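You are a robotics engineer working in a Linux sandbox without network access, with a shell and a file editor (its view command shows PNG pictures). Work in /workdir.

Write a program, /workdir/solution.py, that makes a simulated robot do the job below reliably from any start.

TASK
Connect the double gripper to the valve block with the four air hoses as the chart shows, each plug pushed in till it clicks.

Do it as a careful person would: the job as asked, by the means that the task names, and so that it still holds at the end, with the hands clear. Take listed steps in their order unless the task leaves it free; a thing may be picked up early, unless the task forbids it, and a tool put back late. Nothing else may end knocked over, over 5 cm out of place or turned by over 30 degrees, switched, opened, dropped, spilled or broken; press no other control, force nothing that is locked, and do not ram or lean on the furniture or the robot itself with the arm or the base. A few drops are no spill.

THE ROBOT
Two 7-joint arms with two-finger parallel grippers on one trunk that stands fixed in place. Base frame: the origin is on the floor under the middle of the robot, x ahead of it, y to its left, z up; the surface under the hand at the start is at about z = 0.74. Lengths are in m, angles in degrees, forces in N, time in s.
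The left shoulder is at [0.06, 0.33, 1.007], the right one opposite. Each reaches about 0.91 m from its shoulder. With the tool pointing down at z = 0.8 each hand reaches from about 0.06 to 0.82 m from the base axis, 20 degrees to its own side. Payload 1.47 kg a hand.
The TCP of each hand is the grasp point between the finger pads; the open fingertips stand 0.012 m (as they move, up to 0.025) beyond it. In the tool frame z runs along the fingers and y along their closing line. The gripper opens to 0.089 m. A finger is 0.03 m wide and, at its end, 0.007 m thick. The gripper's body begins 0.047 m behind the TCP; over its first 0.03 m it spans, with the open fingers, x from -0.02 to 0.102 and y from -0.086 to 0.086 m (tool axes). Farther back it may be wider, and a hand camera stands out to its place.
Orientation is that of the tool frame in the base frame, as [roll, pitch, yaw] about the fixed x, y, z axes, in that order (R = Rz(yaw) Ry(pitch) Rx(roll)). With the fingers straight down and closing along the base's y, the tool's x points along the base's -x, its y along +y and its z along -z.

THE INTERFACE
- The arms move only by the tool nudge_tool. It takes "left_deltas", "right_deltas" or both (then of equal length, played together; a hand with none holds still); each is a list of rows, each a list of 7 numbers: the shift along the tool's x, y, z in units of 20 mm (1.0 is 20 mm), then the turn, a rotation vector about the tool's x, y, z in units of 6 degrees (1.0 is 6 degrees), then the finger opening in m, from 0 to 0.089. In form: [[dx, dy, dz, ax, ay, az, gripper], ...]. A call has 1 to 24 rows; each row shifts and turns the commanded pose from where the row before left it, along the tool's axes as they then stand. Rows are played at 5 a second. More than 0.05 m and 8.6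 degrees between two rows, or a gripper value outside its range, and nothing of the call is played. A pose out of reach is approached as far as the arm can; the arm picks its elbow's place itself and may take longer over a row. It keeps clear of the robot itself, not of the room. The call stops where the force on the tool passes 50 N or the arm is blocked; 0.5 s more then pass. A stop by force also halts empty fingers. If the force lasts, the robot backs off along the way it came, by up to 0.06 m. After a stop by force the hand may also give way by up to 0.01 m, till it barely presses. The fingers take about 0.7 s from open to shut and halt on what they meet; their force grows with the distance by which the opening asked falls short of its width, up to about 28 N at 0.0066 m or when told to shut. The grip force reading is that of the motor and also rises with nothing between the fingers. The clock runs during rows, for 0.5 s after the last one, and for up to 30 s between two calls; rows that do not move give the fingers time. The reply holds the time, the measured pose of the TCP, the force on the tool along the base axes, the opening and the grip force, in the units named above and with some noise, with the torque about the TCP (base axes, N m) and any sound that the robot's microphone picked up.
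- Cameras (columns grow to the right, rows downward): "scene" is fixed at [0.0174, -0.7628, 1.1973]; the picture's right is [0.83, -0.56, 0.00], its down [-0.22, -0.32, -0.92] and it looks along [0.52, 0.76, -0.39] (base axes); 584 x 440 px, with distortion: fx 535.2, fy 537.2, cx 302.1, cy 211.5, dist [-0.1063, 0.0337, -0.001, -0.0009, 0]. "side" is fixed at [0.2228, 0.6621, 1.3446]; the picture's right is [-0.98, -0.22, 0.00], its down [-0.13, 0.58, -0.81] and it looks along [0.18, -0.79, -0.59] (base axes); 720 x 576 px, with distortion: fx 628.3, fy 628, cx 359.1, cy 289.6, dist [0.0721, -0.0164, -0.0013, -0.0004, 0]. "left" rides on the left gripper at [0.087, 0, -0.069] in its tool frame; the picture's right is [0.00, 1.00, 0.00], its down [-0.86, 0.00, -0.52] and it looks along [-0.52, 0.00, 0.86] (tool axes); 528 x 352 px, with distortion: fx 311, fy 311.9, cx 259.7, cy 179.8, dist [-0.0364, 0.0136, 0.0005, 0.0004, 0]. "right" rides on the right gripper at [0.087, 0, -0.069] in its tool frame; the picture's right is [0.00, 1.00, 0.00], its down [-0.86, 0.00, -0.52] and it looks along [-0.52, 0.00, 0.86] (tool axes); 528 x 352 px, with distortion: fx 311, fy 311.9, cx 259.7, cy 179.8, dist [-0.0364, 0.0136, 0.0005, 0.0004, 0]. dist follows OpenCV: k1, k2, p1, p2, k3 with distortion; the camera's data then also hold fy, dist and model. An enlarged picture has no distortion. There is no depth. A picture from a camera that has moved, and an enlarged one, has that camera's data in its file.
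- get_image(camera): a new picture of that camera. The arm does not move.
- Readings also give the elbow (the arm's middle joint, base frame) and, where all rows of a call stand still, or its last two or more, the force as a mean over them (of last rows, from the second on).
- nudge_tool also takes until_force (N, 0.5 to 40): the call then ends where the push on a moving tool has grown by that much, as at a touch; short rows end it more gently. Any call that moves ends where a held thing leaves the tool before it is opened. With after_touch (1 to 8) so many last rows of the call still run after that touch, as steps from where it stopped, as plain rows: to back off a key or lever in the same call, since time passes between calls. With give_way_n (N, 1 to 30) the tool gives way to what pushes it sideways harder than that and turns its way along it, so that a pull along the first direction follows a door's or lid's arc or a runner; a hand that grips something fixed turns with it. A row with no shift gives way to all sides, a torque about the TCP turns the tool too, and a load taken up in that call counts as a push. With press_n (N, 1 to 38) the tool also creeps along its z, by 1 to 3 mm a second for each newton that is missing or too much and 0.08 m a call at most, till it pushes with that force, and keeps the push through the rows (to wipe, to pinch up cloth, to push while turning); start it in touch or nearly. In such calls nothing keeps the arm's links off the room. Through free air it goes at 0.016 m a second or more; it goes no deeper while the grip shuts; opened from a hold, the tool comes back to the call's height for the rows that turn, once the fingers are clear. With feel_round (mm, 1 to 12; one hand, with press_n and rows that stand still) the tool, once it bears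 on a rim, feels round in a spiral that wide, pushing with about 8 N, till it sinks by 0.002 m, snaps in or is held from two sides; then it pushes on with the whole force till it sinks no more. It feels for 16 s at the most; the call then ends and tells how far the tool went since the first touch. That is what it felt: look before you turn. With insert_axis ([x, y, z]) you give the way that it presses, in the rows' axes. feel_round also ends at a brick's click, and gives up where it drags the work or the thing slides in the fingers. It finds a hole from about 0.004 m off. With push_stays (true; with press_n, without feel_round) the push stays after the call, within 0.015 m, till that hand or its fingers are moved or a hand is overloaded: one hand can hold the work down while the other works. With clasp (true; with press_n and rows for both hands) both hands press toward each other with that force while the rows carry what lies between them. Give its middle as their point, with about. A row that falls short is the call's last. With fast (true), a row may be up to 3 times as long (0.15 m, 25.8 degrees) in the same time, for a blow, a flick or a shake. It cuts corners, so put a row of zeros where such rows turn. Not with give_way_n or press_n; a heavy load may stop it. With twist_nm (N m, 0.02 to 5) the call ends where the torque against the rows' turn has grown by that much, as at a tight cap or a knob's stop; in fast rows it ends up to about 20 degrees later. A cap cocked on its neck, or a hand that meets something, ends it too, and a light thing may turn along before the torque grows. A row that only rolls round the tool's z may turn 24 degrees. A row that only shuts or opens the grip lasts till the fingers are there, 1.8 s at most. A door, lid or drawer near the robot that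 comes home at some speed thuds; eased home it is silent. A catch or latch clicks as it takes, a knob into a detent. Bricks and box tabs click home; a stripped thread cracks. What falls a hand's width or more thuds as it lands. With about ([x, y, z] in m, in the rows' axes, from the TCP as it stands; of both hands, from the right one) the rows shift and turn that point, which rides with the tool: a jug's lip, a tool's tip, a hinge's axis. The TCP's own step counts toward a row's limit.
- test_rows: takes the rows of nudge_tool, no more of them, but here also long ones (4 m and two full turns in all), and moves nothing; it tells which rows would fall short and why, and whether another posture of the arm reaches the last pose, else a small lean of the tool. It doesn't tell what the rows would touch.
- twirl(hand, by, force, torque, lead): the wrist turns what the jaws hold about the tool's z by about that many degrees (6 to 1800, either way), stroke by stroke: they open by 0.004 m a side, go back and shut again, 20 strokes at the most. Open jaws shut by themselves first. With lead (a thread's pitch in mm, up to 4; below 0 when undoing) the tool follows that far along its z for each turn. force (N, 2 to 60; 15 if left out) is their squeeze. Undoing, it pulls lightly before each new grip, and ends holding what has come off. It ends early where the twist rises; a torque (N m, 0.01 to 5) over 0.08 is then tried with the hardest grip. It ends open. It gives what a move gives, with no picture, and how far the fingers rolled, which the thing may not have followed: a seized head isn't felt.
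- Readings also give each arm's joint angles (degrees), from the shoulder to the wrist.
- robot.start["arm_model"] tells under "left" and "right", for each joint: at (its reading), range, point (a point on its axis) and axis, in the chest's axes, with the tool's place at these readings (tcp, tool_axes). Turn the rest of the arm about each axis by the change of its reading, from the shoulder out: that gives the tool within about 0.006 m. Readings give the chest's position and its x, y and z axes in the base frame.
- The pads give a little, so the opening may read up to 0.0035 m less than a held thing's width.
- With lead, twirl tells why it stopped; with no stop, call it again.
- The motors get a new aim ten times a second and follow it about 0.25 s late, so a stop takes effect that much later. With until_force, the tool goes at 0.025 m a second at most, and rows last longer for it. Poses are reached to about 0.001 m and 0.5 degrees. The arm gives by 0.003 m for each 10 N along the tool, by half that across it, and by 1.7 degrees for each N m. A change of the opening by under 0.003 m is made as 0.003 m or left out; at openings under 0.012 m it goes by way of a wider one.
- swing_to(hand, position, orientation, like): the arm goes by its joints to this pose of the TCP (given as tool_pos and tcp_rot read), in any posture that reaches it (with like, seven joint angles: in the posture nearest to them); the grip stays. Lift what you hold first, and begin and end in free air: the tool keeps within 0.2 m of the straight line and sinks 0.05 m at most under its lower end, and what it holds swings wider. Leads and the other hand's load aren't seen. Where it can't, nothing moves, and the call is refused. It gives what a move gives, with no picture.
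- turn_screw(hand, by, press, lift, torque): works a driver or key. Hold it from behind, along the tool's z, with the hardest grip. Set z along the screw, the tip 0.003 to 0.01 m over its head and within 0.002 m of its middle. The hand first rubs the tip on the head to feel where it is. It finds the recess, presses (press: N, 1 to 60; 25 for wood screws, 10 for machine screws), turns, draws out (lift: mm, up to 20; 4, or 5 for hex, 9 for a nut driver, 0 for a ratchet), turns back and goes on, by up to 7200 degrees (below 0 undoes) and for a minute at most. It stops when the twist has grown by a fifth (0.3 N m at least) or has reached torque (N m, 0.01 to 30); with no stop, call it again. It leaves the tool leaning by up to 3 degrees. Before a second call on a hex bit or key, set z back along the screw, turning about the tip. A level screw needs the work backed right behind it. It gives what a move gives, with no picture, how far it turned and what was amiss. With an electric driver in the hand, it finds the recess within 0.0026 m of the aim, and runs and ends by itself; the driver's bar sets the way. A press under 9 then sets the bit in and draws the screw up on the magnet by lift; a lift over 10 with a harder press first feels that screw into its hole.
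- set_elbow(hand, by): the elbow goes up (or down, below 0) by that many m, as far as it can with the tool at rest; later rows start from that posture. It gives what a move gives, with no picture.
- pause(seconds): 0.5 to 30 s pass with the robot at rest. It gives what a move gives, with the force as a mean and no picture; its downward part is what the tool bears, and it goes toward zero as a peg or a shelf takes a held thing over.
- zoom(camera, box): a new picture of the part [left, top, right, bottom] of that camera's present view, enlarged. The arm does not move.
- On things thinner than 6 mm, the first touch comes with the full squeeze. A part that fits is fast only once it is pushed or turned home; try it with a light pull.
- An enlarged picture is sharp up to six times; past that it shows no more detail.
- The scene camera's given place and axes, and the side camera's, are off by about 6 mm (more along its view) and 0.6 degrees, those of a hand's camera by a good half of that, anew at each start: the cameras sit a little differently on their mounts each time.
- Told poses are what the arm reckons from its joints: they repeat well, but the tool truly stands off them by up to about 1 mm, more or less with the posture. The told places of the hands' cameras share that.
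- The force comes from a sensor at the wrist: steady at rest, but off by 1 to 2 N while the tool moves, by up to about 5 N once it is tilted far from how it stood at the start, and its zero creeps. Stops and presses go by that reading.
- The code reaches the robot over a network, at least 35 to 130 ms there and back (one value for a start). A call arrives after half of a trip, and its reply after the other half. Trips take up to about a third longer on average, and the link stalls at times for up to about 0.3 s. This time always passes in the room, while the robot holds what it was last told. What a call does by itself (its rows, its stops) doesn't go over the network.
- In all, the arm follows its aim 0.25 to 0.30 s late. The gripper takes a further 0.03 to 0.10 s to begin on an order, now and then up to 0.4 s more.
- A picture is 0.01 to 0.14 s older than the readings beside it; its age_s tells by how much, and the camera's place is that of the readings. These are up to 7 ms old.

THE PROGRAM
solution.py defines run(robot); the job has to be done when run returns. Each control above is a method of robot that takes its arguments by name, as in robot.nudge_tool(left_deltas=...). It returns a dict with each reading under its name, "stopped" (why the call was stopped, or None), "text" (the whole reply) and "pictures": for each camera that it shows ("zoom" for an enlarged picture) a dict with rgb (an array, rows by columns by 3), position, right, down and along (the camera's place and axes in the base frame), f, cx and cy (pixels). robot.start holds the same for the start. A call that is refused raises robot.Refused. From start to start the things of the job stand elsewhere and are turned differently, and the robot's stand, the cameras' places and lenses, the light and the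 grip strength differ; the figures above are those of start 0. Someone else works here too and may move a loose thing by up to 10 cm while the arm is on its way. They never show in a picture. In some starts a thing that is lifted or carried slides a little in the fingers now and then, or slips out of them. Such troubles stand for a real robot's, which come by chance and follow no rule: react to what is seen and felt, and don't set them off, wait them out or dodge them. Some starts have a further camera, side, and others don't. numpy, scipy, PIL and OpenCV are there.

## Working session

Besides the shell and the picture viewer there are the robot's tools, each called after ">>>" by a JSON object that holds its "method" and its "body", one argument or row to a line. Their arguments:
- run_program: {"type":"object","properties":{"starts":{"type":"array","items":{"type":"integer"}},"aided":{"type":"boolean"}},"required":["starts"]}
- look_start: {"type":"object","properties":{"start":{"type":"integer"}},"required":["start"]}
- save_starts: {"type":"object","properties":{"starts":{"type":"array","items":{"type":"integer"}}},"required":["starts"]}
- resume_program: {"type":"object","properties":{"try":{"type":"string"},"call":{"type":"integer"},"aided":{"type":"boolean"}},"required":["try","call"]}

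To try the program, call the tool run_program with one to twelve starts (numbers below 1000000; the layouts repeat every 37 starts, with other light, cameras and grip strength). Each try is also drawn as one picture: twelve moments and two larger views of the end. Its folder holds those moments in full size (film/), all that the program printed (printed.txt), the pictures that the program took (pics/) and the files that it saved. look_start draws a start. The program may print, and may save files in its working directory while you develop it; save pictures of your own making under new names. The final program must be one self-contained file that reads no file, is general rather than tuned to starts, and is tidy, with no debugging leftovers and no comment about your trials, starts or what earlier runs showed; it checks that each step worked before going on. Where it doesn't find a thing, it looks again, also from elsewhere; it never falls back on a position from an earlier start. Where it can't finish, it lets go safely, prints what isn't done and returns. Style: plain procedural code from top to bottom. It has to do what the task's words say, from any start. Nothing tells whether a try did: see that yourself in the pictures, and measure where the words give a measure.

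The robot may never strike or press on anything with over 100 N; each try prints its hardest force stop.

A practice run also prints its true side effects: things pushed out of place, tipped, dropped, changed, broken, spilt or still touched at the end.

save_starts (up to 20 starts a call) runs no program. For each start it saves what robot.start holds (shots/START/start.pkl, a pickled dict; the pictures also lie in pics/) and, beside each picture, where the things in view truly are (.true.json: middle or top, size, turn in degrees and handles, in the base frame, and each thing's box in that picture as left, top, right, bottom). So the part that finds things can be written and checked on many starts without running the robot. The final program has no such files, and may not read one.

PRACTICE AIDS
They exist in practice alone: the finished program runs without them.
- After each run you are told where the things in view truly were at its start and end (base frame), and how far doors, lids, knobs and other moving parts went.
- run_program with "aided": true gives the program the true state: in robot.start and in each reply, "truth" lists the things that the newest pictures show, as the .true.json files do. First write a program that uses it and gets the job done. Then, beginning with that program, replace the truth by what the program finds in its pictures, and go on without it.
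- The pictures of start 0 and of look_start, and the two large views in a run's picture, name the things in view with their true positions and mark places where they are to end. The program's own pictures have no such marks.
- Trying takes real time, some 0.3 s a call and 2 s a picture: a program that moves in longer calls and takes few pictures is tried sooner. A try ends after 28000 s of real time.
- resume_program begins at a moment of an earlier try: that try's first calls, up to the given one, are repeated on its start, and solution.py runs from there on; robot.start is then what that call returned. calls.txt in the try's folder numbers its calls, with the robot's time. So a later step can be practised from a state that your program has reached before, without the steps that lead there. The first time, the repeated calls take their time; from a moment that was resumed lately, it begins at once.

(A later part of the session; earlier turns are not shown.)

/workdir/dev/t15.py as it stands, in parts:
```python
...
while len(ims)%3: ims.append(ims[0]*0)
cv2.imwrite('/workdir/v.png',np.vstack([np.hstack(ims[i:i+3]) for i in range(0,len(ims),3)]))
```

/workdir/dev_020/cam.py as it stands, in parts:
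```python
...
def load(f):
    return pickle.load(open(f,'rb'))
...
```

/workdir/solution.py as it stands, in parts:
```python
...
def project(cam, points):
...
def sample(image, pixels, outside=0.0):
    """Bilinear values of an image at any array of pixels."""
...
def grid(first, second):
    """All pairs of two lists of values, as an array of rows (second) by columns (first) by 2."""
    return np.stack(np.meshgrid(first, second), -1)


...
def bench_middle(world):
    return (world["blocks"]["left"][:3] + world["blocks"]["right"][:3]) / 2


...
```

>>> {"method": "run_program", "body": {
  "starts": [100003,141421,173205,223606,264575,316227,331662,360555,412310,435889,479583,538516]
}}

```text
start 100003: the program ran to its end; ended at 439 s after 249 calls; force stops 0; side effects: none; picture: runs/022_start100003/film.png
truly, at the start (base frame, m): blue air hose middle [0.48, -0.079, 0.743]; blue hose plug middle [0.425, 0.165, 0.748], turned -175.0 degrees; blue hose plug middle [0.543, -0.321, 0.748], turned -165.0 degrees; red air hose middle [0.378, -0.212, 0.743]; red hose plug middle [0.368, 0.039, 0.748], turned -178.0 degrees; red hose plug middle [0.388, -0.463, 0.748], turned -178.0 degrees; green air hose middle [0.535, -0.156, 0.743]; green hose plug middle [0.55, 0.095, 0.748], turned 177.0 degrees; green hose plug middle [0.521, -0.406, 0.748], turned 177.0 degrees; black air hose middle [0.461, -0.135, 0.744]; black hose plug middle [0.504, 0.111, 0.748], turned 175.0 degrees; black hose plug middle [0.435, -0.383, 0.748], turned 179.0 degrees; steel pulley middle [0.47, 0.385, 0.749], turned -90.0 degrees; blue spacer middle [0.56, 0.385, 0.749], turned -90.0 degrees
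truly, at the end (base frame, m): blue air hose middle [0.473, -0.131, 0.759]; blue hose plug middle [0.581, 0.02, 0.785], turned 90.0 degrees; blue hose plug middle [0.581, -0.28, 0.785], turned -91.0 degrees; red air hose middle [0.457, -0.123, 0.762]; red hose plug middle [0.581, -0.02, 0.785], turned 90.0 degrees; red hose plug middle [0.581, -0.2, 0.785], turned -90.0 degrees; green air hose middle [0.474, -0.167, 0.76]; green hose plug middle [0.581, -0.06, 0.785], turned 90.0 degrees; green hose plug middle [0.581, -0.32, 0.785], turned -90.0 degrees; black air hose middle [0.462, -0.142, 0.762]; black hose plug middle [0.581, -0.1, 0.785], turned 90.0 degrees; black hose plug middle [0.581, -0.24, 0.785], turned -90.0 degrees; brown sample box right lid wing middle [0.395, 0.562, 0.741], turned to 0.0 degrees (shut 90.0, open 0.0); steel pulley middle [0.47, 0.385, 0.749], turned -90.0 degrees; brown sample box lid flap middle [0.49, 0.475, 0.741], turned to 0.0 degrees (shut 90.0, open 0.0); brown sample box lid middle [0.49, 0.565, 0.741], turned to 0.0 degrees (shut 90.0, open 0.0)
truly, parts that move: brown sample box right lid wing turns from 90 (shut) to 0 (open) degrees: 0 at the start, 0 to 0 on the way, 0 at the end; brown sample box lid flap turns from 90 (shut) to 0 (open) degrees: 0 at the start, 0 to 0 on the way, 0 at the end; brown sample box lid turns from 90 (shut) to 0 (open) degrees: 0 at the start, 0 to 0 on the way, 0 at the end
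All four hoses are connected.

start 141421: the program ran to its end; ended at 423 s after 249 calls; force stops 0; side effects: none; picture: runs/022_start141421/film.png
truly, at the start (base frame, m): blue air hose middle [0.43, 0.077, 0.744]; blue hose plug middle [0.492, 0.319, 0.748], turned 172.0 degrees; blue hose plug middle [0.382, -0.168, 0.748], turned 174.0 degrees; red air hose middle [0.386, 0.011, 0.743]; red hose plug middle [0.411, 0.261, 0.748], turned 174.0 degrees; red hose plug middle [0.36, -0.239, 0.748], turned 174.0 degrees; green air hose middle [0.579, -0.072, 0.743]; green hose plug middle [0.566, 0.178, 0.748], turned -177.0 degrees; green hose plug middle [0.592, -0.323, 0.748], turned -177.0 degrees; black air hose middle [0.443, 0.109, 0.743]; black hose plug middle [0.43, 0.36, 0.748], turned -177.0 degrees; black hose plug middle [0.455, -0.142, 0.748], turned -177.0 degrees; steel pulley middle [0.52, 0.535, 0.749], turned -90.0 degrees
truly, at the end (base frame, m): blue air hose middle [0.522, 0.016, 0.763]; blue hose plug middle [0.631, 0.17, 0.785], turned 90.0 degrees; blue hose plug middle [0.631, -0.13, 0.785], turned -90.0 degrees; red air hose middle [0.506, 0.034, 0.763]; red hose plug middle [0.631, 0.13, 0.785], turned 90.0 degrees; red hose plug middle [0.631, -0.05, 0.785], turned -90.0 degrees; green air hose middle [0.515, -0.041, 0.76]; green hose plug middle [0.631, 0.09, 0.785], turned 90.0 degrees; green hose plug middle [0.631, -0.17, 0.785], turned -90.0 degrees; black air hose middle [0.511, 0.014, 0.762]; black hose plug middle [0.631, 0.05, 0.785], turned 90.0 degrees; black hose plug middle [0.631, -0.09, 0.785], turned -90.0 degrees; steel pulley middle [0.52, 0.535, 0.749], turned -90.0 degrees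; brown sample box lid flap middle [0.54, 0.625, 0.741], turned to 0.0 degrees (shut 90.0, open 0.0); brown sample box right lid wing middle [0.445, 0.712, 0.741], turned to 0.0 degrees (shut 90.0, open 0.0); blue spacer middle [0.61, 0.535, 0.749], turned -90.0 degrees
truly, parts that move: brown sample box lid flap turns from 90 (shut) to 0 (open) degrees: 0 at the start, 0 to 0 on the way, 0 at the end; brown sample box right lid wing turns from 90 (shut) to 0 (open) degrees: 0 at the start, 0 to 0 on the way, 0 at the end
All four hoses are connected.

start 173205: the program ran to its end; ended at 489 s after 282 calls; force stops 0; side effects: none; picture: runs/022_start173205/film.png
truly, at the start (base frame, m): blue air hose middle [0.425, -0.172, 0.743]; blue hose plug middle [0.405, 0.078, 0.748], turned -175.0 degrees; blue hose plug middle [0.445, -0.422, 0.748], turned -175.0 degrees; red air hose middle [0.387, 0.006, 0.743]; red hose plug middle [0.39, 0.257, 0.748], turned 179.0 degrees; red hose plug middle [0.385, -0.245, 0.748], turned 180.0 degrees; green air hose middle [0.5, 0.011, 0.743]; green hose plug middle [0.493, 0.261, 0.748], turned -178.0 degrees; green hose plug middle [0.508, -0.24, 0.748], turned -178.0 degrees; black air hose middle [0.462, -0.057, 0.743]; black hose plug middle [0.416, 0.19, 0.748], turned -170.0 degrees; black hose plug middle [0.507, -0.303, 0.748], turned -169.0 degrees
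truly, at the end (base frame, m): blue air hose middle [0.424, -0.09, 0.762]; blue hose plug middle [0.531, 0.07, 0.785], turned 90.0 degrees; blue hose plug middle [0.531, -0.23, 0.785], turned -90.0 degrees; red air hose middle [0.407, -0.047, 0.76]; red hose plug middle [0.531, 0.03, 0.785], turned 90.0 degrees; red hose plug middle [0.531, -0.15, 0.785], turned -90.0 degrees; green air hose middle [0.426, -0.116, 0.764]; green hose plug middle [0.531, -0.01, 0.785], turned 90.0 degrees; green hose plug middle [0.531, -0.27, 0.785], turned -90.0 degrees; black air hose middle [0.422, -0.106, 0.76]; black hose plug middle [0.531, -0.05, 0.785], turned 90.0 degrees; black hose plug middle [0.531, -0.19, 0.785], turned -90.0 degrees; steel pulley middle [0.42, 0.435, 0.749], turned -90.0 degrees; brown sample box lid flap middle [0.44, 0.525, 0.741], turned to 0.0 degrees (shut 90.0, open 0.0); brown sample box right lid wing middle [0.345, 0.612, 0.741], turned to 0.0 degrees (shut 90.0, open 0.0); blue spacer middle [0.51, 0.435, 0.749], turned -90.0 degrees
truly, parts that move: brown sample box lid flap turns from 90 (shut) to 0 (open) degrees: 0 at the start, 0 to 0 on the way, 0 at the end; brown sample box right lid wing turns from 90 (shut) to 0 (open) degrees: 0 at the start, 0 to 0 on the way, 0 at the end
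All four hoses are connected.

start 223606: the program ran to its end; ended at 468 s after 276 calls; force stops 0; side effects: none; picture: runs/022_start223606/film.png
truly, at the start (base frame, m): blue air hose middle [0.407, -0.009, 0.743]; blue hose plug middle [0.455, 0.236, 0.748], turned 178.0 degrees; blue hose plug middle [0.356, -0.254, 0.748], turned 168.0 degrees; red air hose middle [0.227, 0.011, 0.743]; red hose plug middle [0.226, 0.262, 0.748], turned -180.0 degrees; red hose plug middle [0.227, -0.24, 0.748], turned -180.0 degrees; green air hose middle [0.419, 0.006, 0.744]; green hose plug middle [0.399, 0.255, 0.748], turned 177.0 degrees; green hose plug middle [0.456, -0.241, 0.748], turned -173.0 degrees; black air hose middle [0.315, -0.083, 0.743]; black hose plug middle [0.316, 0.168, 0.748], turned 180.0 degrees; black hose plug middle [0.313, -0.333, 0.748], turned 180.0 degrees; hose chart middle [0.728, 0.097, 0.873], turned -96.0 degrees
truly, at the end (base frame, m): blue air hose middle [0.374, 0.014, 0.759]; blue hose plug middle [0.481, 0.17, 0.785], turned 90.0 degrees; blue hose plug middle [0.481, -0.13, 0.785], turned -90.0 degrees; red air hose middle [0.355, 0.035, 0.763]; red hose plug middle [0.481, 0.13, 0.785], turned 87.0 degrees; red hose plug middle [0.481, -0.05, 0.785], turned -90.0 degrees; green air hose middle [0.371, -0.022, 0.76]; green hose plug middle [0.481, 0.09, 0.785], turned 90.0 degrees; green hose plug middle [0.481, -0.17, 0.785], turned -90.0 degrees; black air hose middle [0.354, -0.012, 0.76]; black hose plug middle [0.481, 0.05, 0.785], turned 90.0 degrees; black hose plug middle [0.481, -0.09, 0.785], turned -90.0 degrees; steel pulley middle [0.37, 0.535, 0.749], turned -90.0 degrees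; blue spacer middle [0.46, 0.535, 0.749], turned -90.0 degrees; brown sample box lid flap middle [0.39, 0.625, 0.741], turned to 0.0 degrees (shut 90.0, open 0.0); brown sample box lid middle [0.39, 0.715, 0.741], turned to 0.0 degrees (shut 90.0, open 0.0)
truly, parts that move: brown sample box lid flap turns from 90 (shut) to 0 (open) degrees: 0 at the start, 0 to 0 on the way, 0 at the end; brown sample box lid turns from 90 (shut) to 0 (open) degrees: 0 at the start, 0 to 0 on the way, 0 at the end
All four hoses are connected.

start 264575: the program ran to its end; ended at 1040 s after 565 calls; force stops 3, the hardest at 58 N; side effects: none; picture: runs/022_start264575/film.png
truly, at the start (base frame, m): blue air hose middle [0.527, -0.135, 0.744]; blue hose plug middle [0.483, 0.11, 0.748], turned -164.0 degrees; blue hose plug middle [0.546, -0.385, 0.748], turned -174.0 degrees; red air hose middle [0.308, -0.178, 0.743]; red hose plug middle [0.283, 0.072, 0.748], turned -174.0 degrees; red hose plug middle [0.333, -0.428, 0.748], turned -174.0 degrees; green air hose middle [0.505, 0.025, 0.743]; green hose plug middle [0.566, 0.268, 0.748], turned 166.0 degrees; green hose plug middle [0.44, -0.217, 0.748], turned 165.0 degrees; black air hose middle [0.38, -0.205, 0.743]; black hose plug middle [0.365, 0.046, 0.748], turned -177.0 degrees; black hose plug middle [0.395, -0.455, 0.748], turned -177.0 degrees
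truly, at the end (base frame, m): blue air hose middle [0.417, -0.25, 0.758]; blue hose plug middle [0.439, -0.022, 0.748], turned 7.0 degrees; blue hose plug middle [0.343, -0.442, 0.748], turned -2.0 degrees; red air hose middle [0.414, -0.092, 0.762]; red hose plug middle [0.531, 0.03, 0.785], turned 90.0 degrees; red hose plug middle [0.531, -0.15, 0.785], turned -90.0 degrees; green air hose middle [0.428, -0.15, 0.757]; green hose plug middle [0.53, -0.01, 0.785], turned 90.0 degrees; green hose plug middle [0.53, -0.27, 0.785], turned -90.0 degrees; black air hose middle [0.451, -0.136, 0.782]; black hose plug middle [0.531, -0.05, 0.785], turned 89.0 degrees; black hose plug middle [0.53, -0.19, 0.785], turned -90.0 degrees; steel pulley middle [0.42, 0.435, 0.749], turned -90.0 degrees; brown sample box lid flap middle [0.44, 0.525, 0.741], turned to 0.0 degrees (shut 90.0, open 0.0); brown sample box right lid wing middle [0.344, 0.613, 0.741], turned to 0.0 degrees (shut 90.0, open 0.0); blue spacer middle [0.51, 0.435, 0.749], turned -90.0 degrees
truly, parts that move: brown sample box lid flap turns from 90 (shut) to 0 (open) degrees: 0 at the start, 0 to 0 on the way, 0 at the end; brown sample box right lid wing turns from 90 (shut) to 0 (open) degrees: 0 at the start, 0 to 0 on the way, 0 at the end
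Not connected: the blue hose at the left block, the blue hose at the right block, the green hose at the left block.

start 316227: the program ran to its end; ended at 481 s after 278 calls; force stops 0; side effects: none; picture: runs/022_start316227/film.png
truly, at the start (base frame, m): blue air hose middle [0.527, -0.135, 0.744]; blue hose plug middle [0.483, 0.11, 0.748], turned -164.0 degrees; blue hose plug middle [0.546, -0.385, 0.748], turned -174.0 degrees; red air hose middle [0.308, -0.178, 0.743]; red hose plug middle [0.283, 0.072, 0.748], turned -174.0 degrees; red hose plug middle [0.333, -0.428, 0.748], turned -174.0 degrees; green air hose middle [0.505, 0.025, 0.743]; green hose plug middle [0.566, 0.268, 0.748], turned 166.0 degrees; green hose plug middle [0.44, -0.217, 0.748], turned 165.0 degrees; black air hose middle [0.38, -0.205, 0.743]; black hose plug middle [0.365, 0.046, 0.748], turned -177.0 degrees; black hose plug middle [0.395, -0.455, 0.748], turned -177.0 degrees
truly, at the end (base frame, m): blue air hose middle [0.427, -0.085, 0.764]; blue hose plug middle [0.531, 0.07, 0.785], turned 90.0 degrees; blue hose plug middle [0.531, -0.23, 0.785], turned -90.0 degrees; red air hose middle [0.405, -0.066, 0.762]; red hose plug middle [0.531, 0.03, 0.785], turned 90.0 degrees; red hose plug middle [0.531, -0.15, 0.785], turned -90.0 degrees; green air hose middle [0.435, -0.107, 0.76]; green hose plug middle [0.531, -0.01, 0.785], turned 90.0 degrees; green hose plug middle [0.531, -0.27, 0.785], turned 90.0 degrees; black air hose middle [0.404, -0.108, 0.762]; black hose plug middle [0.531, -0.05, 0.785], turned 90.0 degrees; black hose plug middle [0.531, -0.19, 0.785], turned -90.0 degrees; steel pulley middle [0.42, 0.435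, 0.749], turned -90.0 degrees; brown sample box lid flap middle [0.44, 0.525, 0.741], turned to 0.0 degrees (shut 90.0, open 0.0); blue spacer middle [0.51, 0.435, 0.749], turned -90.0 degrees; brown sample box lid middle [0.44, 0.616, 0.741], turned to 0.0 degrees (shut 90.0, open 0.0)
truly, parts that move: brown sample box lid flap turns from 90 (shut) to 0 (open) degrees: 0 at the start, 0 to 0 on the way, 0 at the end; brown sample box lid turns from 90 (shut) to 0 (open) degrees: 0 at the start, 0 to 0 on the way, 0 at the end
All four hoses are connected.

start 331662: the program ran to its end; ended at 407 s after 249 calls; force stops 0; side effects: none; picture: runs/022_start331662/film.png
truly, at the start (base frame, m): blue air hose middle [0.378, 0.054, 0.743]; blue hose plug middle [0.364, 0.305, 0.748], turned -177.0 degrees; blue hose plug middle [0.393, -0.196, 0.748], turned -177.0 degrees; red air hose middle [0.272, 0.005, 0.743]; red hose plug middle [0.263, 0.256, 0.748], turned -178.0 degrees; red hose plug middle [0.281, -0.245, 0.748], turned -178.0 degrees; green air hose middle [0.455, 0.019, 0.743]; green hose plug middle [0.471, 0.27, 0.748], turned 176.0 degrees; green hose plug middle [0.439, -0.231, 0.748], turned 176.0 degrees; black air hose middle [0.357, -0.103, 0.743]; black hose plug middle [0.345, 0.148, 0.748], turned -177.0 degrees; black hose plug middle [0.37, -0.353, 0.748], turned -177.0 degrees
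truly, at the end (base frame, m): blue air hose middle [0.422, -0.031, 0.761]; blue hose plug middle [0.531, 0.12, 0.785], turned 90.0 degrees; blue hose plug middle [0.531, -0.18, 0.785], turned -90.0 degrees; red air hose middle [0.412, -0.036, 0.76]; red hose plug middle [0.531, 0.08, 0.785], turned 90.0 degrees; red hose plug middle [0.531, -0.1, 0.785], turned -90.0 degrees; green air hose middle [0.418, -0.079, 0.759]; green hose plug middle [0.531, 0.04, 0.785], turned 90.0 degrees; green hose plug middle [0.531, -0.22, 0.785], turned -90.0 degrees; black air hose middle [0.404, -0.068, 0.761]; black hose plug middle [0.531, 0.0, 0.785], turned 90.0 degrees; black hose plug middle [0.531, -0.14, 0.785], turned -90.0 degrees; steel pulley middle [0.42, 0.485, 0.749], turned -90.0 degrees; brown sample box lid flap middle [0.44, 0.575, 0.741], turned to 0.0 degrees (shut 90.0, open 0.0); blue spacer middle [0.51, 0.485, 0.749], turned -90.0 degrees; brown sample box right lid wing middle [0.345, 0.662, 0.741], turned to 0.0 degrees (shut 90.0, open 0.0)
truly, parts that move: brown sample box lid flap turns from 90 (shut) to 0 (open) degrees: 0 at the start, 0 to 0 on the way, 0 at the end; brown sample box right lid wing turns from 90 (shut) to 0 (open) degrees: 0 at the start, 0 to 0 on the way, 0 at the end
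All four hoses are connected.

start 360555: the program ran to its end; ended at 414 s after 249 calls; force stops 0; side effects: none; picture: runs/022_start360555/film.png
truly, at the start (base frame, m): blue air hose middle [0.33, 0.12, 0.743]; blue hose plug middle [0.296, 0.369, 0.748], turned -172.0 degrees; blue hose plug middle [0.364, -0.128, 0.748], turned -172.0 degrees; red air hose middle [0.288, -0.037, 0.743]; red hose plug middle [0.268, 0.213, 0.748], turned -175.0 degrees; red hose plug middle [0.308, -0.288, 0.748], turned -175.0 degrees; green air hose middle [0.451, 0.102, 0.743]; green hose plug middle [0.442, 0.353, 0.748], turned -178.0 degrees; green hose plug middle [0.459, -0.148, 0.748], turned -178.0 degrees; black air hose middle [0.403, 0.163, 0.743]; black hose plug middle [0.361, 0.411, 0.748], turned -171.0 degrees; black hose plug middle [0.444, -0.084, 0.748], turned -171.0 degrees
truly, at the end (base frame, m): blue air hose middle [0.374, 0.066, 0.762]; blue hose plug middle [0.481, 0.22, 0.785], turned 90.0 degrees; blue hose plug middle [0.481, -0.08, 0.785], turned -90.0 degrees; red air hose middle [0.359, 0.068, 0.761]; red hose plug middle [0.481, 0.18, 0.785], turned 90.0 degrees; red hose plug middle [0.481, 0.0, 0.785], turned -90.0 degrees; green air hose middle [0.373, 0.024, 0.758]; green hose plug middle [0.481, 0.14, 0.785], turned 90.0 degrees; green hose plug middle [0.481, -0.12, 0.785], turned -90.0 degrees; black air hose middle [0.361, 0.061, 0.76]; black hose plug middle [0.481, 0.1, 0.785], turned 90.0 degrees; black hose plug middle [0.481, -0.04, 0.785], turned -90.0 degrees; steel pulley middle [0.37, 0.585, 0.749], turned -90.0 degrees; blue spacer middle [0.46, 0.585, 0.749], turned -90.0 degrees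; brown sample box lid flap middle [0.39, 0.675, 0.741], turned to 0.0 degrees (shut 90.0, open 0.0)
truly, parts that move: brown sample box lid flap turns from 90 (shut) to 0 (open) degrees: 0 at the start, 0 to 0 on the way, 0 at the end; brown sample box right lid wing turns from 90 (shut) to 0 (open) degrees: 0 at the start, 0 to 0 on the way, 0 at the end; brown sample box lid turns from 90 (shut) to 0 (open) degrees: 0 at the start, 0 to 0 on the way, 0 at the end
All four hoses are connected.

start 412310: the program ran to its end; ended at 549 s after 315 calls; force stops 0; side effects: none; picture: runs/022_start412310/film.png
truly, at the start (base frame, m): blue air hose middle [0.557, 0.102, 0.743]; blue hose plug middle [0.595, 0.35, 0.748], turned 171.0 degrees; blue hose plug middle [0.518, -0.146, 0.748], turned 171.0 degrees; red air hose middle [0.373, 0.078, 0.743]; red hose plug middle [0.363, 0.329, 0.748], turned -178.0 degrees; red hose plug middle [0.383, -0.173, 0.748], turned -178.0 degrees; green air hose middle [0.566, -0.054, 0.743]; green hose plug middle [0.596, 0.195, 0.748], turned 173.0 degrees; green hose plug middle [0.535, -0.303, 0.748], turned 173.0 degrees; black air hose middle [0.442, 0.026, 0.743]; black hose plug middle [0.428, 0.276, 0.748], turned -177.0 degrees; black hose plug middle [0.457, -0.225, 0.748], turned -177.0 degrees
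truly, at the end (base frame, m): blue air hose middle [0.523, 0.019, 0.762]; blue hose plug middle [0.631, 0.17, 0.785], turned 90.0 degrees; blue hose plug middle [0.631, -0.13, 0.785], turned -90.0 degrees; red air hose middle [0.506, 0.036, 0.762]; red hose plug middle [0.631, 0.13, 0.785], turned 90.0 degrees; red hose plug middle [0.631, -0.05, 0.785], turned -90.0 degrees; green air hose middle [0.519, -0.041, 0.759]; green hose plug middle [0.631, 0.09, 0.785], turned 90.0 degrees; green hose plug middle [0.631, -0.17, 0.785], turned -90.0 degrees; black air hose middle [0.504, -0.017, 0.762]; black hose plug middle [0.631, 0.05, 0.785], turned 90.0 degrees; black hose plug middle [0.631, -0.09, 0.785], turned -90.0 degrees; steel pulley middle [0.52, 0.535, 0.749], turned -90.0 degrees; brown sample box lid flap middle [0.54, 0.625, 0.741], turned to 0.0 degrees (shut 90.0, open 0.0); brown sample box right lid wing middle [0.445, 0.712, 0.741], turned to 0.0 degrees (shut 90.0, open 0.0); blue spacer middle [0.61, 0.535, 0.749], turned -90.0 degrees
truly, parts that move: brown sample box lid flap turns from 90 (shut) to 0 (open) degrees: 0 at the start, 0 to 0 on the way, 0 at the end; brown sample box right lid wing turns from 90 (shut) to 0 (open) degrees: 0 at the start, 0 to 0 on the way, 0 at the end
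All four hoses are connected.

start 435889: the program ran to its end; ended at 414 s after 249 calls; force stops 0; side effects: none; picture: runs/022_start435889/film.png
truly, at the start (base frame, m): blue air hose middle [0.48, -0.078, 0.743]; blue hose plug middle [0.425, 0.165, 0.748], turned -175.0 degrees; blue hose plug middle [0.543, -0.32, 0.748], turned -165.0 degrees; red air hose middle [0.378, -0.212, 0.743]; red hose plug middle [0.368, 0.039, 0.748], turned -178.0 degrees; red hose plug middle [0.388, -0.463, 0.748], turned -178.0 degrees; green air hose middle [0.535, -0.156, 0.743]; green hose plug middle [0.55, 0.095, 0.748], turned 177.0 degrees; green hose plug middle [0.521, -0.406, 0.748], turned 177.0 degrees; black air hose middle [0.461, -0.135, 0.744]; black hose plug middle [0.504, 0.111, 0.748], turned 175.0 degrees; black hose plug middle [0.435, -0.383, 0.748], turned 179.0 degrees; steel pulley middle [0.47, 0.385, 0.749], turned -90.0 degrees; blue spacer middle [0.56, 0.385, 0.749], turned -90.0 degrees
truly, at the end (base frame, m): blue air hose middle [0.473, -0.131, 0.759]; blue hose plug middle [0.581, 0.02, 0.785], turned 90.0 degrees; blue hose plug middle [0.581, -0.28, 0.785], turned -91.0 degrees; red air hose middle [0.459, -0.124, 0.76]; red hose plug middle [0.581, -0.02, 0.785], turned 90.0 degrees; red hose plug middle [0.581, -0.2, 0.785], turned -90.0 degrees; green air hose middle [0.474, -0.167, 0.759]; green hose plug middle [0.581, -0.06, 0.785], turned 90.0 degrees; green hose plug middle [0.581, -0.32, 0.785], turned -90.0 degrees; black air hose middle [0.457, -0.158, 0.761]; black hose plug middle [0.581, -0.1, 0.785], turned 90.0 degrees; black hose plug middle [0.581, -0.24, 0.785], turned -90.0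 degrees; brown sample box right lid wing middle [0.394, 0.563, 0.741], turned to 0.0 degrees (shut 90.0, open 0.0); steel pulley middle [0.47, 0.385, 0.749], turned -90.0 degrees; brown sample box lid flap middle [0.49, 0.475, 0.741], turned to 0.0 degrees (shut 90.0, open 0.0); brown sample box lid middle [0.49, 0.566, 0.741], turned to 0.0 degrees (shut 90.0, open 0.0)
truly, parts that move: brown sample box right lid wing turns from 90 (shut) to 0 (open) degrees: 0 at the start, 0 to 0 on the way, 0 at the end; brown sample box lid flap turns from 90 (shut) to 0 (open) degrees: 0 at the start, 0 to 0 on the way, 0 at the end; brown sample box lid turns from 90 (shut) to 0 (open) degrees: 0 at the start, 0 to 0 on the way, 0 at the end
All four hoses are connected.

start 479583: the program ran to its end; ended at 446 s after 249 calls; force stops 0; side effects: none; picture: runs/022_start479583/film.png
truly, at the start (base frame, m): blue air hose middle [0.471, 0.027, 0.743]; blue hose plug middle [0.522, 0.271, 0.748], turned 169.0 degrees; blue hose plug middle [0.424, -0.216, 0.748], turned -178.0 degrees; red air hose middle [0.294, -0.15, 0.743]; red hose plug middle [0.271, 0.1, 0.748], turned -175.0 degrees; red hose plug middle [0.318, -0.4, 0.748], turned -175.0 degrees; green air hose middle [0.472, -0.043, 0.744]; green hose plug middle [0.44, 0.197, 0.748], turned 167.0 degrees; green hose plug middle [0.491, -0.284, 0.748], turned 167.0 degrees; black air hose middle [0.357, -0.179, 0.743]; black hose plug middle [0.355, 0.072, 0.748], turned -180.0 degrees; black hose plug middle [0.358, -0.43, 0.748], turned -180.0 degrees
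truly, at the end (base frame, m): blue air hose middle [0.423, -0.08, 0.76]; blue hose plug middle [0.531, 0.07, 0.785], turned 90.0 degrees; blue hose plug middle [0.531, -0.23, 0.785], turned -90.0 degrees; red air hose middle [0.406, -0.057, 0.762]; red hose plug middle [0.531, 0.03, 0.785], turned 90.0 degrees; red hose plug middle [0.531, -0.15, 0.785], turned -90.0 degrees; green air hose middle [0.472, -0.137, 0.783]; green hose plug middle [0.531, -0.01, 0.785], turned 91.0 degrees; green hose plug middle [0.531, -0.27, 0.785], turned -90.0 degrees; black air hose middle [0.405, -0.13, 0.76]; black hose plug middle [0.531, -0.05, 0.785], turned 90.0 degrees; black hose plug middle [0.531, -0.19, 0.785], turned -90.0 degrees; steel pulley middle [0.42, 0.435, 0.749], turned -90.0 degrees; brown sample box lid flap middle [0.44, 0.525, 0.741], turned to 0.0 degrees (shut 90.0, open 0.0); blue spacer middle [0.51, 0.435, 0.749], turned -90.0 degrees; brown sample box lid middle [0.44, 0.616, 0.741], turned to 0.0 degrees (shut 90.0, open 0.0)
truly, parts that move: brown sample box lid flap turns from 90 (shut) to 0 (open) degrees: 0 at the start, 0 to 0 on the way, 0 at the end; brown sample box right lid wing turns from 90 (shut) to 0 (open) degrees: 0 at the start, 0 to 0 on the way, 0 at the end; brown sample box lid turns from 90 (shut) to 0 (open) degrees: 0 at the start, 0 to 0 on the way, 0 at the end
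All four hoses are connected.

start 538516: the program ran to its end; ended at 480 s after 299 calls; force stops 0; side effects: none; picture: runs/022_start538516/film.png
truly, at the start (base frame, m): blue air hose middle [0.459, 0.143, 0.743]; blue hose plug middle [0.437, 0.393, 0.748], turned -176.0 degrees; blue hose plug middle [0.495, -0.105, 0.748], turned -168.0 degrees; red air hose middle [0.373, 0.121, 0.743]; red hose plug middle [0.364, 0.372, 0.748], turned -178.0 degrees; red hose plug middle [0.382, -0.13, 0.748], turned -178.0 degrees; green air hose middle [0.52, 0.159, 0.743]; green hose plug middle [0.494, 0.409, 0.748], turned -174.0 degrees; green hose plug middle [0.545, -0.091, 0.748], turned -174.0 degrees; black air hose middle [0.452, 0.012, 0.743]; black hose plug middle [0.412, 0.26, 0.748], turned -171.0 degrees; black hose plug middle [0.492, -0.236, 0.748], turned -171.0 degrees
truly, at the end (base frame, m): blue air hose middle [0.472, 0.072, 0.762]; blue hose plug middle [0.581, 0.22, 0.785], turned 90.0 degrees; blue hose plug middle [0.581, -0.08, 0.785], turned -90.0 degrees; red air hose middle [0.456, 0.087, 0.762]; red hose plug middle [0.581, 0.18, 0.785], turned 90.0 degrees; red hose plug middle [0.581, 0.0, 0.785], turned -90.0 degrees; green air hose middle [0.471, 0.014, 0.757]; green hose plug middle [0.581, 0.14, 0.785], turned 90.0 degrees; green hose plug middle [0.581, -0.12, 0.785], turned -91.0 degrees; black air hose middle [0.454, 0.029, 0.76]; black hose plug middle [0.581, 0.1, 0.785], turned 90.0 degrees; black hose plug middle [0.581, -0.04, 0.785], turned -90.0 degrees; steel pulley middle [0.47, 0.585, 0.749], turned -90.0 degrees; blue spacer middle [0.56, 0.585, 0.749], turned -90.0 degrees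; brown sample box lid flap middle [0.49, 0.675, 0.741], turned to 0.0 degrees (shut 90.0, open 0.0)
truly, parts that move: brown sample box lid flap turns from 90 (shut) to 0 (open) degrees: 0 at the start, 0 to 0 on the way, 0 at the end; brown sample box right lid wing turns from 90 (shut) to 0 (open) degrees: 0 at the start, 0 to 0 on the way, 0 at the end
All four hoses are connected.
```

```bash
cd /workdir; python3 dev/sum.py 022; grep -h "^ring" runs/022*/log.txt | grep -c None;  grep -h "^ring" runs/022*/log.txt | wc -l
```

```text
022_start100003  bluR:l15,held(1,-7,1),OK greL:l-8,OK redL:OK greR:OK blaL:OK blaR:OK redR:OK bluL:OK | 389.8 All four hoses are connected.
022_start141421  greL:OK blaR:OK greR:OK redR:OK bluR:OK bluL:OK redL:sh,held(2,-8,7),OK blaL:OK | 367.0 All four hoses are connected.
022_start173205  blaR:l22,held(3,-7,1),OK greR:l22,held(-1,-5,32),lay redR:OK bluL:OK greR:OK greL:OK bluR:OK blaL:OK redL:OK | 439.6 All four hoses are connected.
022_start223606  bluL:t-12,lay greR:l8,OK redR:l-15,held(2,-5,1),OK bluL:OK blaL:OK blaR:l-8,OK greL:OK bluR:OK redL:l22,OK | 415.6 All four hoses are connected.
022_start264575  bluL:l-8,OK bluR:l8,b-6,lay greR:sh,held(3,-8,2),OK greL:l-15,held(5,-6,2),OK blaL:OK redL:OK redR:OK blaR:OK bluL(pull)(port):lay bluR(pull):!move stopped in row 9 (right hand): the,lay redR:sh,grip3, bluR:sh,held(-0,-3,11),lay bluR:sh,held(0,-5,2),OK bluR(pull)(port):lay bluL:sh,grip4, redR:t12,held(3,-7,-12),OK bluL:l-8,!move None {'left': array([ 0.0001,  0.0, bluL:unseen,grip3, | 1003.4 ose at the left block, the blue hose at the right block, the green hose at the left block.
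022_start316227  bluL:l-8,OK bluR:l8,b-6,lay bluR:OK blaL:OK redL:OK redR:OK blaR:OK greL:OK greR:OK | 427.8 All four hoses are connected.
022_start331662  redR:l-8,OK greR:OK redL:l8,OK bluR:OK greL:OK blaL:sh,held(2,-6,1),OK bluL:OK blaR:OK | 356.8 All four hoses are connected.
022_start360555  redL:l8,OK blaR:l15,held(2,-5,1),OK greR:l22,held(2,-7,2),OK bluL:l8,OK bluR:OK greL:OK redR:OK blaL:OK | 358.6 All four hoses are connected.
022_start412310  greL:l-15,held(2,-5,1),OK bluR:held(-0,0,32),lay bluR:sh,held(0,-3,11),lay bluR:OK blaR:OK bluL:OK redR:OK greR:OK blaL:OK redL:OK | 496.3 All four hoses are connected.
022_start435889  bluR:l15,held(2,-7,1),OK greL:OK redL:OK greR:l8,OK blaR:OK blaL:OK redR:OK bluL:OK | 364.5 All four hoses are connected.
022_start479583  greR:l15,held(0,-5,0),OK bluR:OK greL:sh,OK blaL:OK bluL:OK redL:OK redR:OK blaR:OK | 396.9 All four hoses are connected.
022_start538516  greR:l15,held(4,-6,1),OK bluR:sh,grip0, blaL:OK redR:OK greL:OK blaR:OK bluL:OK bluR:t24,grip3, bluR:l15,OK redL:OK | 419.3 All four hoses are connected.
44
101
```

```bash
cd /workdir; grep -v "^inspect.*False$" runs/022_start264575/log.txt | awk '/^inspect/{ if ($9>0.9 && $7<1) next } {print}' | grep -v -E "^(gap|lined|ring|block|chart)" | grep -v "^inspect.* short -\?0\.[0-9] shown 0\.[5-9]" | grep -v "^inspect.*short -\?0\.[0-9] shown 1" | cut -c1-235 | sed -n '11,200p' | awk '/== take.*green left/{s=1} /== take.*black right/{s=0} !s{print}' | head -120
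```

```text
== take 97.4 blue right False None
hover [1.0] [  0.5327  -0.3393   0.7476 -69.078    0.    ] 0.59 {'hand': 'right', 'behind': -0.006, 'tilt': 0.0, 'lean': 8.0, 'jaw': 0.021, 'floor': 0.0005, 'cost': 2.7444}
near [  0.533   -0.3391   0.7465 -68.4605   0.412 ] 0.63
down [ 0.0002  0.0002  0.0002  0.1786 -0.101  -0.1   ] [0.0, -0.2, -0.2] None
grip 0.0157 28.0
lay [   0.4326   -0.3291    0.767  -103.827     0.        0.    ]
carry True None 0.0157 [0.1, -0.3, -0.2] ['snap'] [-104.   32.  104.  144.  -40.   53.  -46.]
!move stopped in row 7 (right hand): the force on the tool changed by as much as was asked; the commanded pose now lies on the row's line, as far along as the tool got {'right': array([0.0009, 0.0007, 0.0016, 0.    , 0.    , 0.    ])} 
plugs [('blue', 'r', 105, -224, -100, 0.97, 0.0), ('red', 'r', 205, -328, -84, 0.98, 0.0), ('green', 'l', -26, 368, 76, 0.65, 0.1), ('green', 'r', 98, -116, -102, 0.52, 0.0), ('black', 'l', 173, 145, 94, 0.98, 0.0), ('black', 'r', 143,
== take 151.6 green right False None
hover [0.75] [   0.4408   -0.2167    0.7476 -104.7968    0.    ] 0.54 {'hand': 'right', 'behind': 0.011, 'tilt': 0.0, 'lean': 0.0, 'jaw': 0.026, 'floor': 0.0062, 'cost': 0.5178}
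near [   0.4406   -0.2169    0.7466 -104.619     0.4665] 0.54
down [-0.0013  0.0006  0.0001  0.1801 -0.1     0.1   ] [0.0, -0.2, 0.1] None
grip 0.0151 28.1
carry True None 0.0151 [-0.1, 1.8, -0.5] ['snap'] [ -76.   56.   94.  130.  -61.   71. -128.]
held [ 2.501  -0.5575 -7.7623 -0.1202  1.6386] 0.54
pushed [ 4.0285  0.1783  0.6266 -0.0984 -4.8615 -0.4993] ['snap'] [-0.9, 0.2, -0.7] [': [0.0119, 0.0001, 0.0017]']  it sank and bears again, or is held from two
plugs [('red', 'l', 256, 170, 94, 0.97, 0.0), ('red', 'r', 205, -328, -82, 0.98, 0.0), ('green', 'l', 23, 239, 67, 0.66, 2.1), ('black', 'l', 173, 144, 95, 0.96, 0.0), ('black', 'r', 144, -356, -88, 0.96, 0.0)]
== take 396.6 black right False None
hover [0.93] [  0.3951  -0.4517   0.7476 -86.1735   0.    ] 0.6 {'hand': 'right', 'behind': 0.011, 'tilt': 0.0, 'lean': 0.0, 'jaw': 0.026, 'floor': 0.002, 'cost': 0.0}
near [  0.3948  -0.4515   0.7473 -86.112    0.0115] 0.68
down [-0.0003  0.0002 -0.0002  0.2621 -0.1     0.    ] [-0.4, -0.1, 0.0] None
grip 0.0151 28.1
carry True None 0.0151 [-0.3, -0.2, -0.2] ['snap'] [ -61.   57.   92.  126.  -62.   72. -119.]
held [ 2.0114 -0.9538 -1.8465 -0.4513  1.0363] 0.7
pushed [ 2.9461 -0.2242  0.7712  0.1278 -4.4644 -1.4991] ['snap'] [-1.4, -0.2, -0.8] ['uch: [0.0115, 0.0, 0.0014]']  it sank and bears again, or is held from two
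plugs [('blue', 'r', 7, -207, -48, 0.78, None)]
plugs [('blue', 'r', 8, -206, -50, 0.82, None)]
plugs [('blue', 'r', 5, -208, -75, 0.7, None)]
plugs [('blue', 'r', 6, -207, -50, 0.76, None)]
plugs [('blue', 'r', 7, -207, -44, 0.8, None)]
== take 539.9 blue left True True
near [0.5306 0.0696 0.7851 0.2117 0.    ] 0.5
down [ 0.0004 -0.0006  0.0007 -0.0117  0.1     0.    ] [-0.1, -0.1, 0.7] None
grip 0.0157 27.7
pull 0.26 0.2784902643187896 114.93474324537773
carry True None 0.0157 [0.1, -0.3, 0.5] ['snap', 'pop'] [-130.   62.  139.  173.  -39.   67.  -20.]
lay [  0.2749   0.2104   0.767  116.9208   0.       0.    ]
carry True None 0.0157 [-0.1, -0.1, 0.5] ['snap', 'pop'] [-116.   46.  140.  168.  -34.   56.   -9.]
!move stopped in row 6 (left hand): the force on the tool changed by as much as was asked; the commanded pose now lies on the row's line, as far along as the tool got {'left': array([ 0.    , -0.0002,  0.0015,  0.0002,  0.    , -0.1   
plugs [('blue', 'r', 127, -59, -17, 1.0, 1.3)]
== take 590.3 blue right True None
hover [0.85] [  0.4116  -0.1571   0.7476 -19.201    0.    ] 0.54 {'hand': 'right', 'behind': 0.011, 'tilt': 0.0, 'lean': 0.0, 'jaw': 0.026, 'floor': 0.002, 'cost': 0.3333}
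near [  0.4122  -0.157    0.7464 -18.0168   0.4301] 0.55
down [ 0.0002  0.0001  0.0001  0.1366 -0.2     0.    ] [-0.2, -0.1, 0.2] None
grip 0.0151 27.9
pull 0.26 -0.5034999615560171 -110.85081223321149
!move stopped in row 9 (right hand): the force on the tool passed its limit at 58 N (the readings are from after the stop); the commanded pose is now the measured one {'right': array([ 0.1107,  0.2874,  0.0017, 70.8985,  0.7016,  3.899
carry False stopped in row 9 (right hand): the force on the tool passed its limit at 58 N (the readings are from after the stop); the commanded pose is now the measured one 0.0151 [11.8, 8.2, -6.3] ['snap', 'pop'] [-93.  49. 112. 153. 
lay [   0.3734   -0.2294    0.767  -108.5449    0.        0.    ]
carry True None 0.0151 [0.2, 1.4, -0.8] ['snap', 'pop', 'pop'] [-100.   34.  117.  152.  -39.   53.  -23.]
!move stopped in row 6 (right hand): the force on the tool changed by as much as was asked; the commanded pose now lies on the row's line, as far along as the tool got {'right': array([-0.0005,  0.0005,  0.0042,  0.0009,  0.1   , -0.1 
inspect green left by colour 0 short 1.3 shown 1.00 True
inspect red right by colour 0 short -1.7 shown 0.00 True
plugs [('blue', 'l', 245, 270, 111, 0.81, 0.0), ('blue', 'r', 164, -131, -68, 0.72, 1.4), ('red', 'r', 80, -117, -14, 0.95, 1.6)]
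== take 645.6 red right False None
hover [0.77] [  0.4566  -0.2176   0.7476 -12.346    0.    ] 0.54 {'hand': 'right', 'behind': 0.011, 'tilt': 0.0, 'lean': 0.0, 'jaw': 0.026, 'floor': 0.0062, 'cost': 0.533}
near [  0.4572  -0.2173   0.7462 -12.3409   0.5302] 0.57
down [ 0.0005 -0.0002  0.0004 -0.0547  0.2     0.1   ] [0.4, 0.0, 1.4] None
grip 0.0031 25.7
inspect green left by colour 0 short 1.4 shown 1.00 True
inspect green right by colour 0 short 1.0 shown 0.99 True
plugs [('blue', 'l', 245, 272, 102, 0.97, 0.0), ('blue', 'r', 162, -129, -64, 0.71, 1.3), ('red', 'r', 79, -124, -12, 0.84, 1.2)]
== take 689.6 blue right False None
hover [1.0] [  0.3764  -0.2304   0.7476 -66.492    0.    ] 0.41 {'hand': 'right', 'behind': 0.011, 'tilt': 0.0, 'lean': 0.0, 'jaw': 0.026, 'floor': 0.0062, 'cost': 1.5}
near [  0.3765  -0.228    0.7495 -68.577    7.8217] 0.52
down [ 0.0001  0.0003 -0.0001 -0.123  -0.3     0.    ] [-0.3, 0.3, 0.3] None
grip 0.0151 28.5
carry True None 0.0151 [-0.6, 0.4, -0.4] ['snap', 'pop', 'pop'] [ -69.   50.   91.  129.  -56.   67. -126.]
held [-0.3899 -0.5316 -3.4614 -0.5117 11.1312] 0.68
lay [  0.426   -0.1695   0.767  -68.9145   0.       0.    ]
carry True None 0.0151 [-0.3, 0.1, -0.2] ['snap', 'pop', 'pop'] [-71.  31.  97. 139. -40.  53. -57.]
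!move stopped in row 7 (right hand): the force on the tool changed by as much as was asked; the commanded pose now lies on the row's line, as far along as the tool got {'right': array([ 0.0001,  0.    ,  0.0039,  0.0003, -0.1   ,  0.  
inspect green left by colour 0 short 1.3 shown 1.00 True
plugs [('blue', 'l', 252, 269, 140, 0.91, 0.0), ('blue', 'r', 117, -92, -50, 0.99, 1.0), ('red', 'r', 39, -115, -37, 0.76, None)]
== take 750.1 blue right False None
hover [1.0] [  0.422   -0.1907   0.7476 -49.6076   0.    ] 0.53 {'hand': 'right', 'behind': 0.011, 'tilt': 0.0, 'lean': 0.0, 'jaw': 0.026, 'floor': 0.0062, 'cost': 1.0933}
near [  0.422   -0.1904   0.748  -49.4294   1.3878] 0.6
down [-0.0004  0.0001 -0.0003  0.053   0.1     0.1   ] [-0.3, -0.1, -0.2] None
grip 0.0157 27.9
carry True None 0.0157 [-0.2, 0.6, -0.7] ['snap', 'pop', 'pop'] [ -68.   62.   95.  128.  -65.   76. -121.]
held [ 0.2539 -0.5333 -4.8606 -0.4989  2.385 ] 0.7
pushed [ 4.5553  0.2689  1.4973 -0.1886 -8.2163 -1.0916] ['snap'] [-1.2, 0.1, 0.0] ['ch: [0.014, 0.0001, 0.002]']  it sank and bears again, or is held from two
inspect green right by colour 0 short 1.1 shown 1.00 True
plugs [('red', 'r', 18, -98, -28, 0.78, None)]
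== take 820.5 blue right True True
near [ 0.5307 -0.2296  0.7838  0.1246  0.    ] 0.57
down [ 0.0003 -0.0004  0.0003  0.1754 -0.2    -0.    ] [-0.2, 0.2, 0.0] None
grip 0.0151 27.9
pull 0.26 -0.5034999615560171 -110.85081223321149
carry True None 0.0151 [0.0, 0.5, -0.4] ['snap', 'pop'] [-156.   70.  115.  161.  -60.   79.  -63.]
lay [   0.3523   -0.4291    0.767  -102.4277    0.        0.    ]
carry True None 0.0151 [-0.3, 0.1, -0.2] ['snap', 'pop'] [-128.   56.  111.  153.  -56.   69.  -52.]
inspect green left by colour 0 short 1.4 shown 1.00 True
inspect green right by colour 0 short 1.1 shown 1.00 True
plugs [('blue', 'l', 100, 40, 70, 0.69, 0.7), ('blue', 'r', 194, -340, -106, 0.96, 0.0), ('red', 'r', 67, -102, -12, 0.92, 3.2)]
== take 872.2 blue left False None
hover [0.77] [ 0.4394 -0.0583  0.7476 71.0964  0.    ] 0.51 {'hand': 'left', 'behind': 0.011, 'tilt': 0.0, 'lean': 0.0, 'jaw': 0.026, 'floor': 0.0062, 'cost': 1.1381}
near [ 0.4394 -0.0574  0.7471 71.6357  1.1691] 0.53
down [-0.0001 -0.0003  0.0008  0.1278 -0.1     0.    ] [0.4, 0.1, 2.9] None
grip 0.0039 27.5
inspect green left by colour 0 short 1.4 shown 1.00 True
inspect green right by colour 0 short 1.1 shown 1.00 True
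plugs [('blue', 'l', 92, 39, 67, 0.87, 2.2), ('blue', 'r', 195, -341, -100, 0.97, 0.0), ('red', 'r', 67, -102, -13, 0.96, 3.4)]
== take 913.0 red right False None
hover [0.79] [ 0.4686 -0.2016  0.7476 -7.3113  0.    ] 0.53 {'hand': 'right', 'behind': 0.011, 'tilt': 12.0, 'lean': 0.0, 'jaw': 0.026, 'floor': 0.0005, 'cost': 1.0}
near [ 0.4706 -0.2015  0.7453 -7.9806  0.7487] 0.58
down [-0.0006 -0.0003 -0.0007 -0.29    0.2002 -0.2932] [-0.5, 0.2, 0.3] None
grip 0.0151 28.0
carry True None 0.0151 [-0.8, -0.2, -0.2] ['snap', 'pop'] [ -54.   56.   90.  124.  -61.   72. -115.]
held [  3.2497  -0.0788  -6.7059  -0.2472 -11.7871] 0.55
pushed [ 3.9429  0.4091  1.7084 -0.2704 -4.3844 -1.2765] ['snap'] [-2.1, -0.2, -0.4] [': [0.0116, 0.0003, 0.0019]']  it sank and bears again, or is held from two
inspect green right by colour 0 short 1.1 shown 1.00 True
inspect black right by colour 0 short 1.1 shown 0.69 True
plugs [('blue', 'l', 103, 65, 89, 0.73, 1.1), ('blue', 'r', 196, -343, -103, 0.96, 0.0)]
== take 958.4 blue left False None
hover [0.76] [ 0.4368 -0.0339  0.7476 88.8159  0.    ] 0.48 {'hand': 'left', 'behind': 0.011, 'tilt': 0.0, 'lean': -8.0, 'jaw': 0.021, 'floor': 0.0005, 'cost': 2.211}
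near [ 0.4374 -0.0342  0.7485 88.1058 -0.3603] 0.47
down [ 0.0022 -0.0003  0.0036  0.4221 -0.1011 -0.5   ] [2.9, 1.0, 7.4] None
grip 0.0137 27.8
```

```bash
cd /workdir; ls runs/022_start264575/*over_right* | xargs -n1 basename | tr '\n' ' '; cat > dev/t16.py <<'E'
import sys,pickle,glob,re;sys.path.insert(0,'/workdir')
from solution import *
# top-down views round the bench: run, indices of the surveys
run=sys.argv[1];ims=[]
fs=sorted(glob.glob(f'runs/{run}/*over_right.pkl'))
for k in sys.argv[2:]:
    f=fs[int(k)];d=pickle.load(open(f,'rb'));mid=bench_middle(d)
    l=pickle.load(open(re.sub(r'(\d+)_over_right',lambda m:'%03d_over_left'%(int(m.group(1))-1),f),'rb'))
    fl=grid(np.linspace(0.4,-0.4,780),np.linspace(0.06,-0.31,360));P=np.dstack([mid[0]+fl[...,1],mid[1]+fl[...,0],np.full(fl.shape[:2],0.748)])
    a,b=[sample(x['cam']['rgb'],project(x['cam'],P)) for x in(l,d)]
    im=np.where(fl[...,:1]>0.02,a,b)[...,::-1].astype(np.uint8).copy()
    cv2.putText(im,'%s t=%.0f'%(k,d['reading']['time']),(4,16),0,0.6,(0,0,255),2);ims.append(im)
while len(ims)%2: ims.append(ims[0]*0)
cv2.imwrite('/workdir/v.png',np.vstack([np.hstack(ims[i:i+2]) for i in range(0,len(ims),2)]))
E
python3 dev/t16.py 022_start264575 0 1 2 3 8 12 13 14
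```

```text
002_over_right.pkl 009_over_right.pkl 015_over_right.pkl 022_over_right.pkl 029_over_right.pkl 036_over_right.pkl 043_over_right.pkl 050_over_right.pkl 057_over_right.pkl 061_over_right.pkl 065_over_right.pkl 069_over_right.pkl 073_over_right.pkl 078_over_right.pkl 084_over_right.pkl 090_over_right.pkl 098_over_right.pkl 105_over_right.pkl 110_over_right.pkl 116_over_right.pkl 123_over_right.pkl 129_over_right.pkl 
```

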